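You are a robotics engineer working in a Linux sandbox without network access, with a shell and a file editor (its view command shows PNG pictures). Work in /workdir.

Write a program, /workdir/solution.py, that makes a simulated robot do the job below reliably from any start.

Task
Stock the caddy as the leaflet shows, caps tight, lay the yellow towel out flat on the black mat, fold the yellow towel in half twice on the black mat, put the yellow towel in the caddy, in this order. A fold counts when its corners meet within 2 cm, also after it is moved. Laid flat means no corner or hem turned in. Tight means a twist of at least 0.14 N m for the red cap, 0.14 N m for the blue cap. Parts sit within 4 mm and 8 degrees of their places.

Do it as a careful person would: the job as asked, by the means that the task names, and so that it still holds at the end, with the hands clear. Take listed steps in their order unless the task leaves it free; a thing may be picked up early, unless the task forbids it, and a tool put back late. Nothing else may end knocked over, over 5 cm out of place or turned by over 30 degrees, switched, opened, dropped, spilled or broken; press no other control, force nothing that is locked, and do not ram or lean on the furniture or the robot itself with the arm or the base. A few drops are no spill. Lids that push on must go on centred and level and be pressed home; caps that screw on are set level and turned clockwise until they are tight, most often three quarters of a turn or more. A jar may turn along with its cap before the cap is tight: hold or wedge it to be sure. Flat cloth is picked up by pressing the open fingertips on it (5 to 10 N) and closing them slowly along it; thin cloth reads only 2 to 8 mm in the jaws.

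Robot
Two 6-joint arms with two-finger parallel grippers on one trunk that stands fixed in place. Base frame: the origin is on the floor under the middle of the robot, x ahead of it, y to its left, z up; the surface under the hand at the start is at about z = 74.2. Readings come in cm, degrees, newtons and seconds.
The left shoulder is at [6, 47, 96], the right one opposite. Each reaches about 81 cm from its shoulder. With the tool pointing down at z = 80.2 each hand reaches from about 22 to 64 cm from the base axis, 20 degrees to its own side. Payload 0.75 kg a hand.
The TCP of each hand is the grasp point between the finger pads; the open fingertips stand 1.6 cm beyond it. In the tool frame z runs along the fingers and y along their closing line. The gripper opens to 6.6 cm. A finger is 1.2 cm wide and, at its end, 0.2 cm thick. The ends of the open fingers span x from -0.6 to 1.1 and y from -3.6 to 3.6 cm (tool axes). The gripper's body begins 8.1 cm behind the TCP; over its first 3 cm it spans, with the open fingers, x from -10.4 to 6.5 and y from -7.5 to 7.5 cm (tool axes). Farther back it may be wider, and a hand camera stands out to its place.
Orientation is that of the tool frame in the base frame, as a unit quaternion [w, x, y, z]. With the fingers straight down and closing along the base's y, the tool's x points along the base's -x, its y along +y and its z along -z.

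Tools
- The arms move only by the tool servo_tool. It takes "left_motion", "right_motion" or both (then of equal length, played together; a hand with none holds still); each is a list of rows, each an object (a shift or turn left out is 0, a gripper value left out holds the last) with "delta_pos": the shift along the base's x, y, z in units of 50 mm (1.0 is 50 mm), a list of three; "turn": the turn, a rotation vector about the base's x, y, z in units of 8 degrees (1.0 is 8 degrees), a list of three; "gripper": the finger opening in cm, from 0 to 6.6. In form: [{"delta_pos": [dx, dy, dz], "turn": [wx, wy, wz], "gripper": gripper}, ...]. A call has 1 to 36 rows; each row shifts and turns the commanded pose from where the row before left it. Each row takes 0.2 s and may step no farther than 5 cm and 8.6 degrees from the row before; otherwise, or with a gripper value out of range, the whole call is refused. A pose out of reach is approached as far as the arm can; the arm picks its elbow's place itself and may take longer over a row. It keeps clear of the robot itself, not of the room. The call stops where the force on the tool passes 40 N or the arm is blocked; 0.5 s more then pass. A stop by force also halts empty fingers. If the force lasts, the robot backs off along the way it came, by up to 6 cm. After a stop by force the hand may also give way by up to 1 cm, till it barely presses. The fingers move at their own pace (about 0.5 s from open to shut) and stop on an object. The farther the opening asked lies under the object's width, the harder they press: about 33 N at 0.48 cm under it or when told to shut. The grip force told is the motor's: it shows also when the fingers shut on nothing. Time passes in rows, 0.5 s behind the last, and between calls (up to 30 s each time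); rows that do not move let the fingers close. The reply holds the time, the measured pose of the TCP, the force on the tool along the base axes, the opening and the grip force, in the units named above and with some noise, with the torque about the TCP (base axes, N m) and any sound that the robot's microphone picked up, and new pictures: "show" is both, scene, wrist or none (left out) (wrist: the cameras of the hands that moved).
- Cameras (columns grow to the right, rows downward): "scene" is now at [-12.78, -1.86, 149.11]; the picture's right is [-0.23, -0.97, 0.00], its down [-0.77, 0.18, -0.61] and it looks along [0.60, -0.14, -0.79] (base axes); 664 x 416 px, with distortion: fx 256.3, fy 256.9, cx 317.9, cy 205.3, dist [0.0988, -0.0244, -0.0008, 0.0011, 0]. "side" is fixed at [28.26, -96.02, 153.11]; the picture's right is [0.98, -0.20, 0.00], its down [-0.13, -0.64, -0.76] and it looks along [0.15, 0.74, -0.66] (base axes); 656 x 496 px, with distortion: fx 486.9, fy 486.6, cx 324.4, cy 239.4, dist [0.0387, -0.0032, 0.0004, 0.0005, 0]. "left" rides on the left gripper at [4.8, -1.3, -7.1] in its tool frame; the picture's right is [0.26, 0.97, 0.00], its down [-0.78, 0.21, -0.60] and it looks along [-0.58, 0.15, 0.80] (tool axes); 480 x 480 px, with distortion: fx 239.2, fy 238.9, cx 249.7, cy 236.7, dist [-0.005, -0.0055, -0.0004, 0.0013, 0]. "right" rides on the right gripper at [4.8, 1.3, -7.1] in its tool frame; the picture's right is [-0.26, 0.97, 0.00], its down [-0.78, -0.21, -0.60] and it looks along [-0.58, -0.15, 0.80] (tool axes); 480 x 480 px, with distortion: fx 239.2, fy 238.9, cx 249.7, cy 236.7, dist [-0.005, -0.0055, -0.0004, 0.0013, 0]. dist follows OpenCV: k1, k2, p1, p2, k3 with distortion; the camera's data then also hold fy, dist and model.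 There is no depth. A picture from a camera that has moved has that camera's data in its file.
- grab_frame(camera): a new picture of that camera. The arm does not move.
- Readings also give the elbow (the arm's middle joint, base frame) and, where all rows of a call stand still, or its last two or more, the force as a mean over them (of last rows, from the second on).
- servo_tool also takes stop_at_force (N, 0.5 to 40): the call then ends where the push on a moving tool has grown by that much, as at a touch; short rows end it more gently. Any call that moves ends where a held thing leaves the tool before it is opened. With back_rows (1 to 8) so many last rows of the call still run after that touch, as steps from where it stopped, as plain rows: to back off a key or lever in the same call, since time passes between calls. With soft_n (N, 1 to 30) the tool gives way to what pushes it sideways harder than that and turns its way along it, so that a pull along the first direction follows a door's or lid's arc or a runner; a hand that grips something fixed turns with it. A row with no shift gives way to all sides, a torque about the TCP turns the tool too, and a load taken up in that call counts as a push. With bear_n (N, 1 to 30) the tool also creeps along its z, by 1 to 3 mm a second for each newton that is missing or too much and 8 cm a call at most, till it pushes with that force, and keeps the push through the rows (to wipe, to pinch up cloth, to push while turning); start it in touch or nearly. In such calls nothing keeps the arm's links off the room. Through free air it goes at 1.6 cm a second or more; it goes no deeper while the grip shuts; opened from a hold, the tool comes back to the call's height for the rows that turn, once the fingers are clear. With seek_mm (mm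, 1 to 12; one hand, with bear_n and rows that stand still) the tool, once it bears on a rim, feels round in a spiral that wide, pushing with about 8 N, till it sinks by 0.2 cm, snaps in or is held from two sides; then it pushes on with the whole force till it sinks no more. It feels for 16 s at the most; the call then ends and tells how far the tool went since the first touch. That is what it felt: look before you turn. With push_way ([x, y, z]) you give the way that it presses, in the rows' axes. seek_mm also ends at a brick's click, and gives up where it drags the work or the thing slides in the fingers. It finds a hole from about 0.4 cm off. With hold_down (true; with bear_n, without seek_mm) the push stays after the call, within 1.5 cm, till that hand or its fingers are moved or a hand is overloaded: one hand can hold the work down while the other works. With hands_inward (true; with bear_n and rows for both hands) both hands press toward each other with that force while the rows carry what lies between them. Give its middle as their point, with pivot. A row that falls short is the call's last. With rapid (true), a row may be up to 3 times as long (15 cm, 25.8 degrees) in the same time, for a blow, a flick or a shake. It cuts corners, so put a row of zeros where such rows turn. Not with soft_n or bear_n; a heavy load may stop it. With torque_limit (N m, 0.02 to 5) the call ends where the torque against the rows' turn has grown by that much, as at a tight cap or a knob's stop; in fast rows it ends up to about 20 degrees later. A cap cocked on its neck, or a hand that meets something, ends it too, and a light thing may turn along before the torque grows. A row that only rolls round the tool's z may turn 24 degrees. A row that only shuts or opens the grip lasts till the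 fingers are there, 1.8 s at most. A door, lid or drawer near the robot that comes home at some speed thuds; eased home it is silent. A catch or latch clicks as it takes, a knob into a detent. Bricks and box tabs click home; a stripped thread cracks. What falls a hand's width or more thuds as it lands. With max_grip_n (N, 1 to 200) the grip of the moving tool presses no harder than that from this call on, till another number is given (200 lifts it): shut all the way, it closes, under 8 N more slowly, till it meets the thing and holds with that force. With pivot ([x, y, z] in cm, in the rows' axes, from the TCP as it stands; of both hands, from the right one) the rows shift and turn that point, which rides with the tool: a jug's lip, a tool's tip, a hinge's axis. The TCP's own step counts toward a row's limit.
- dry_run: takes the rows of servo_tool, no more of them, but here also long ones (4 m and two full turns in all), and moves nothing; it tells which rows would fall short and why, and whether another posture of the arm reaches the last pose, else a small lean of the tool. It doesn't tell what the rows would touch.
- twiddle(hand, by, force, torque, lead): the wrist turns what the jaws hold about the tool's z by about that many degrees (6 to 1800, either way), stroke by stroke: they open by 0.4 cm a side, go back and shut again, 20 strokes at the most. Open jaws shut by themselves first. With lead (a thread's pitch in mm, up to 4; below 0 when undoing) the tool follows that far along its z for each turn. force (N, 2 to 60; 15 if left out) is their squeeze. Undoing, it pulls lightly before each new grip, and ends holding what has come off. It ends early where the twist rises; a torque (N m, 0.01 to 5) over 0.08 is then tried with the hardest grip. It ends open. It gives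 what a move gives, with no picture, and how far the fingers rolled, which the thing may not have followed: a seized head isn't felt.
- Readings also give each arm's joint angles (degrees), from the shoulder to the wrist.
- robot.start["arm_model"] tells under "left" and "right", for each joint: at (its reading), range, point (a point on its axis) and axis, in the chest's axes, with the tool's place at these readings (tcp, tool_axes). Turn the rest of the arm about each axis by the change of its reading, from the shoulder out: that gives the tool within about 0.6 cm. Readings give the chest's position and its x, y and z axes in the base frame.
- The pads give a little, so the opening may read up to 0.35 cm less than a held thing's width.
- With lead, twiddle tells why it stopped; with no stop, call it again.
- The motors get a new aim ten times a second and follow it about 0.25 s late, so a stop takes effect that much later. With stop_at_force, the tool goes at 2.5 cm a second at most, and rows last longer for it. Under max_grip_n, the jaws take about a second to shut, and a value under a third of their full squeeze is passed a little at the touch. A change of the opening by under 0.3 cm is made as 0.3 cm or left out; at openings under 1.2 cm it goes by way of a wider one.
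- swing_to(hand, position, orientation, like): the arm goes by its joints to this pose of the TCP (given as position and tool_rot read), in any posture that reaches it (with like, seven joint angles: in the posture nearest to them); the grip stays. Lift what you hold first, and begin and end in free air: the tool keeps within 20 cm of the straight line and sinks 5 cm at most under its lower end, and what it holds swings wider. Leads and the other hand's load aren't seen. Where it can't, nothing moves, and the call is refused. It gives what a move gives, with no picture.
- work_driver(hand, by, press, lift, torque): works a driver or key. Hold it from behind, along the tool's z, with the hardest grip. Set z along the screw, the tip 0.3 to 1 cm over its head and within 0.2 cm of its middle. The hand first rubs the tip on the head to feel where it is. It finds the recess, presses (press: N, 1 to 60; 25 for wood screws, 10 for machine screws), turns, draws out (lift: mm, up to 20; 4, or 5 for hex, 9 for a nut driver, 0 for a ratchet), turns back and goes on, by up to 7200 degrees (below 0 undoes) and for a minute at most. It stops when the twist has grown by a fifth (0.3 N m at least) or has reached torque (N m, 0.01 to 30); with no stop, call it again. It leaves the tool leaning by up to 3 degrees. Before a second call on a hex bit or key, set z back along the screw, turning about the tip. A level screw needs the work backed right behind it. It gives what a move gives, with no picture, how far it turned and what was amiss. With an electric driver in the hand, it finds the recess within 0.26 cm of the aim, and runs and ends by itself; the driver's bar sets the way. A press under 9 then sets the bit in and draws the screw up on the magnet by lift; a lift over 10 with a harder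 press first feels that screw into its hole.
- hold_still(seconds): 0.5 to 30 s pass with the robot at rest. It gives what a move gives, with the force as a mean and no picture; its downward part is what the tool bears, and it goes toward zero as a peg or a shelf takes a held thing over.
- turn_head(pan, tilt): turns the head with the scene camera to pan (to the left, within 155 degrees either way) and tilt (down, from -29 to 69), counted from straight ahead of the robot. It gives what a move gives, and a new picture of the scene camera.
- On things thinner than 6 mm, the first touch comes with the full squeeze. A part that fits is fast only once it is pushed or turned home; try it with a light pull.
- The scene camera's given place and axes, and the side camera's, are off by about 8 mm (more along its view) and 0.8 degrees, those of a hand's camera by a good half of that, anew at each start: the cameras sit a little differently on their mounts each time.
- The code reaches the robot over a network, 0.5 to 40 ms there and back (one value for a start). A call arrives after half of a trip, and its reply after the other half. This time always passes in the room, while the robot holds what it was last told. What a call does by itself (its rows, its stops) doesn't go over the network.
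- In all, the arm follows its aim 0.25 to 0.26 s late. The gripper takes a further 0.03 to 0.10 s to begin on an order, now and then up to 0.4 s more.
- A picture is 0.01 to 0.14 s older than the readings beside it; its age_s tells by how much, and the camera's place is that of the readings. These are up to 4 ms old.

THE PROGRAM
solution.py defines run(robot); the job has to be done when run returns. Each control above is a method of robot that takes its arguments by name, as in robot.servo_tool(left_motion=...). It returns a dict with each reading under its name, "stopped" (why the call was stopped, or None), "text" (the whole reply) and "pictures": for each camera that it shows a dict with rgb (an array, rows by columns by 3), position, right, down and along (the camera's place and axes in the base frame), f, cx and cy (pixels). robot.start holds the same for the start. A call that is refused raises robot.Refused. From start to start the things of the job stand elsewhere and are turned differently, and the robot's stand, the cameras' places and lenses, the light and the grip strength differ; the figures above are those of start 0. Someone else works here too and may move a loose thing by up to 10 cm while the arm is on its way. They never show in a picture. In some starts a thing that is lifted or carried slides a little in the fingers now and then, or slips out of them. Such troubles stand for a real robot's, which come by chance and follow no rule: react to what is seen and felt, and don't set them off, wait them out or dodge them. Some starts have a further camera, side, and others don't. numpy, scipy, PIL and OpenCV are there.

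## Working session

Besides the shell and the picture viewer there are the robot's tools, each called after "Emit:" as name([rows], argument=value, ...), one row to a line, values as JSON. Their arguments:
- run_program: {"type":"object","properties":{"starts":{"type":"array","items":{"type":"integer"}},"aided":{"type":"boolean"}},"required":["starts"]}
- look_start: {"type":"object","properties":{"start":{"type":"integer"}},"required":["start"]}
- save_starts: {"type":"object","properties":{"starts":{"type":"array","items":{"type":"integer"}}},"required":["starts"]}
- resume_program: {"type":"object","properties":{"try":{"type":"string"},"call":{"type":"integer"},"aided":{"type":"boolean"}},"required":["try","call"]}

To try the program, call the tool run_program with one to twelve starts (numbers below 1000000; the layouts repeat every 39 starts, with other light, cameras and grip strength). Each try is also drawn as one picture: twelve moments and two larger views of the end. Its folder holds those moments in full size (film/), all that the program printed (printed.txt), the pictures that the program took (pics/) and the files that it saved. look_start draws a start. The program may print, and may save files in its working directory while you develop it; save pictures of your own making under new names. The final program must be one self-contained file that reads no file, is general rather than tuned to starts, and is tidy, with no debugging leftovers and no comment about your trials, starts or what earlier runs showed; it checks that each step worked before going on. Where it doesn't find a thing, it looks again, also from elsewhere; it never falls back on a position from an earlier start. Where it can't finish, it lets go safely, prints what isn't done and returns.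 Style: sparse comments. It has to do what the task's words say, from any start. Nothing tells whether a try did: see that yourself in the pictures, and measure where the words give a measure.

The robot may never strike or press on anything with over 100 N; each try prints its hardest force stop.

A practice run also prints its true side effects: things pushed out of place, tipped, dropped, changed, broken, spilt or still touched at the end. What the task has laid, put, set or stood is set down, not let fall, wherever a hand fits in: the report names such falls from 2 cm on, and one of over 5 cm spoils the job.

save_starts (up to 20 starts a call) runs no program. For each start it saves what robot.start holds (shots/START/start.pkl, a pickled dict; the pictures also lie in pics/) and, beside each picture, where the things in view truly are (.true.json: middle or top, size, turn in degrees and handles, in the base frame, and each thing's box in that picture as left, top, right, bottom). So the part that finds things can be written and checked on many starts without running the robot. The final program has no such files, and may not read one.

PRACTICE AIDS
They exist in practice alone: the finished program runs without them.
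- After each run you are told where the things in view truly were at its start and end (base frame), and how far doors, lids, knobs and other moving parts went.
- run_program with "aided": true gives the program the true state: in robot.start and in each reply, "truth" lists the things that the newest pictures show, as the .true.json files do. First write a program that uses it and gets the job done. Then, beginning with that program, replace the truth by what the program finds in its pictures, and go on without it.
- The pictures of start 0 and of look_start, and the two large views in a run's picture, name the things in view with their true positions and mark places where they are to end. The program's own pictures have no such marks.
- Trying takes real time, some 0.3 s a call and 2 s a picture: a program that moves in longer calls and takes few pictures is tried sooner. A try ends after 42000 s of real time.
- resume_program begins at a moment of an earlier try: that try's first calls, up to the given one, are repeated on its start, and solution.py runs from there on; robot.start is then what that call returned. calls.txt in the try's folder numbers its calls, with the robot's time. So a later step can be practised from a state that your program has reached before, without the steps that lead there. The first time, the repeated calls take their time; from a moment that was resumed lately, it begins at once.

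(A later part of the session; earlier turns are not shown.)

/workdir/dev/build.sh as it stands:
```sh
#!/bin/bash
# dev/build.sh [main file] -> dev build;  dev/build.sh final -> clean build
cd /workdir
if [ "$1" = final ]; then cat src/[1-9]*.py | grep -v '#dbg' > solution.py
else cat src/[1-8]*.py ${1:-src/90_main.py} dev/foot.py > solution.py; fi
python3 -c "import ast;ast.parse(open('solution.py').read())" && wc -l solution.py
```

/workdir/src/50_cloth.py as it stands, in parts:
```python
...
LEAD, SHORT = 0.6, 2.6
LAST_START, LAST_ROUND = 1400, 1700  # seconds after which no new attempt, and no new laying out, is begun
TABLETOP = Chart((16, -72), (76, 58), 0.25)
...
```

View /workdir/runs/063_start54/film.png

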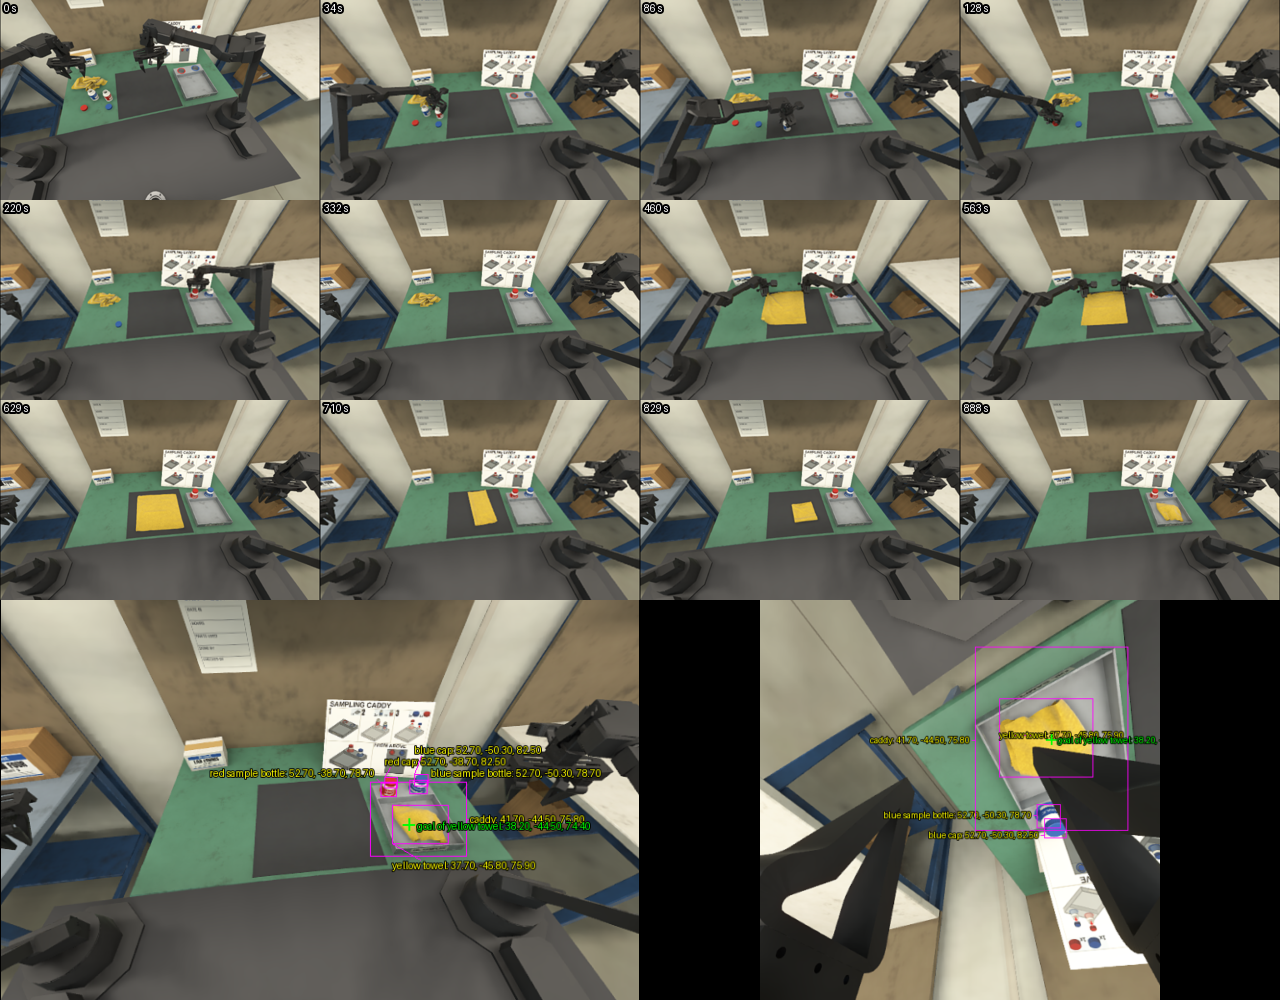

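View /workdir/runs/063_start70/film.png

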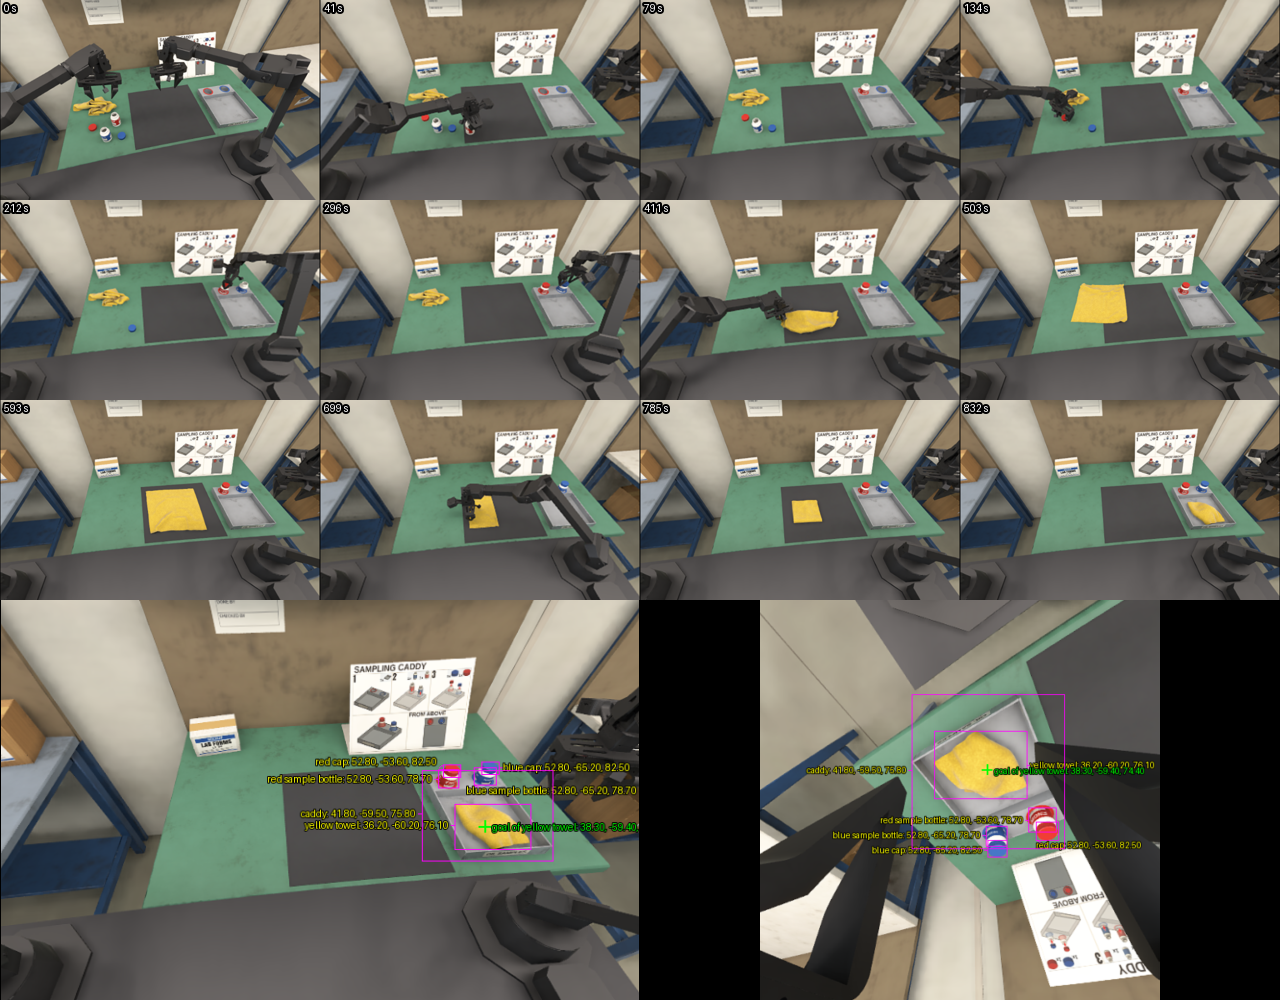

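View /workdir/runs/063_start47/film.png

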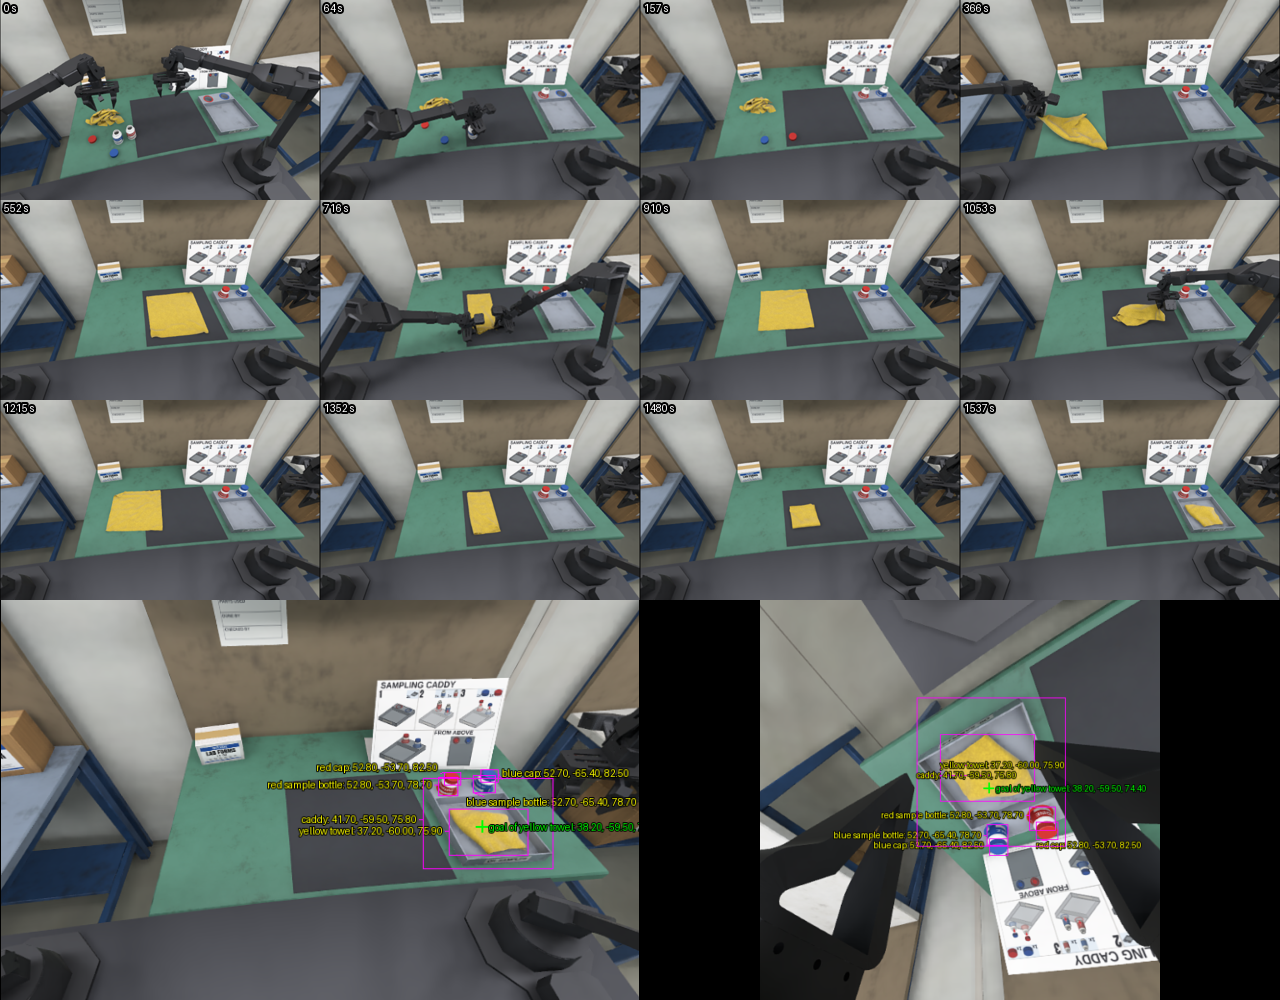

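```bash
cd /workdir; for s in 43 47 54 56 60 61 63 66 70 74; do echo "== $s"; cat runs/063_start$s/printed.txt | tail -12; tail -1 runs/063_start$s/calls.txt | cut -c1-120; done; sed -n 1715,1763p solution.py
```

```text
== 43
Starting over with the towel: the corners of the second fold don't meet.
Starting over with the towel: the fold is not even.
Not done: the corners of the second fold don't meet; a corner of the towel slips out of the fingers; the towel doesn't lie evenly folded in the caddy.
1420 2043.4 s grab_frame
== 47
Starting over with the towel: the corners of the second fold don't meet.
Starting over with the towel: the towel is not in the fingers.
Done.
1029 1537.1 s grab_frame
== 54
Done.
609 887.5 s grab_frame
== 56
Starting over with the towel: the corners of the second fold don't meet.
Not done: laying out, folding and stowing the towel (the towel doesn't come to lie flat).
1139 1786.7 s servo_tool
== 60
Starting over with the towel: the lowest corner doesn't come into the fingers.
Done.
1033 1503.4 s grab_frame
== 61
Not done: the corners of the second fold don't meet.
1021 1496.5 s grab_frame
== 63
Starting over with the towel: the corners of the second fold don't meet.
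Done.
820 1194.1 s grab_frame
== 66
Starting over with the towel: the fold is not even.
Done.
840 1231.9 s grab_frame
== 70
Done.
566 831.6 s grab_frame
== 74
Not done: the corners of the second fold don't meet.
1088 1609.3 s grab_frame
        self.verify(self.dangle(arm) < 0.7 * TOWEL, "a corner of the towel slips out of the fingers")
        self.lead({arm: [(bay.p + by * slope + height * UP, yaw)
                         for by, height in ((-8, 20), (-2, 17), (3.5, 12), (7.5, 6), (9, 2.2))]}, 1.5)
        self.release(arm, rise=0.9, opening=5.0)
        self.pat(bay.p + 9 * slope, yaw)
        top, outline = self.sight(bay.p + 11.5 * slope, bearing(-slope))
        if span(top, outline) > 0.8:
            self.pat(top - 0.8 * slope, yaw)
            top, outline = self.sight(outline, bearing(-slope))
        if 1.4 < span(top, outline) < 4:
            self.slide(top, outline + 0.6 * unit(top - outline), bearing(-slope))
            top, outline = self.sight(outline, bearing(-slope))
        shape = self.rig.search(lambda view: spot_towel(view, z=CADDY_TOP), "towel")
        reach = abs(bay.local(shape.rim)[:, :2]).max()
        self.verify(reach < BAY_SIZE / 2 + 1.5 and 0.12 < shape.area / TOWEL ** 2 < 0.31 and span(top, outline) < 2.2,
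                    "the towel doesn't lie evenly folded in the caddy")


# ---------------------------------------------------------------- the job

def fold_and_stow(folder, stocker):
    """Gives what is left in doubt."""
    while True:
        try:
            folder.doubts.clear()
            folder.fold_once(*folder.flatten())
            folder.fold_again(*folder.folded((TOWEL / 2, TOWEL)))
            folder.stow(*folder.folded((TOWEL / 2, TOWEL / 2)), stocker.bay())
            return folder.doubts
        except Failure as failure:
            folder.drop()
            if folder.rig.clock > LAST_START:
                raise
            print(f"Starting over with the towel: {failure}.")


def run(robot):
    rig, undone = Rig(robot), ["stocking the caddy", "laying out, folding and stowing the towel"]
    try:
        mat = rig.calibrate()
        stocker = Stocker(rig, mat)
        stocker.stock()
        undone.pop(0)
        doubts = fold_and_stow(Folder(rig, mat), stocker)
        print(f"Not done: {'; '.join(doubts)}." if doubts else "Done.")
    except (Failure, robot.Refused) as failure:
        print(f"Not done: {', '.join(undone)} ({failure}).")
    with suppress(Failure, robot.Refused):
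        rig.park(*rig.arms)
```

```bash
cd /workdir; sed -i 's/^LAST_START, LAST_ROUND = 1400, 1700/LAST_START, LAST_ROUND = 3000, 3300/' src/50_cloth.py && dev/build.sh final; diff dev/final_v19.py solution.py; python3 -m py_compile solution.py && echo compiles; timeout 300 python3 dev/smoke.py | tail -5; grep -n "open(\|pickle\|imwrite\|truth\|np.load\|np.save" solution.py; cp solution.py dev/final_v20.py
```

```text
1763 solution.py
972c972
< LAST_START, LAST_ROUND = 1400, 1700  # seconds after which no new attempt, and no new laying out, is begun
---
> LAST_START, LAST_ROUND = 3000, 3300  # seconds after which no new attempt, and no new laying out, is begun
compiles
stock replayed 247 worst shift difference 0
["the towel didn't lie quite flat", "the corners of the second fold don't meet", 'a corner of the towel slips out of the fingers', "the towel doesn't lie evenly folded in the caddy"]
489.9999999998282
```

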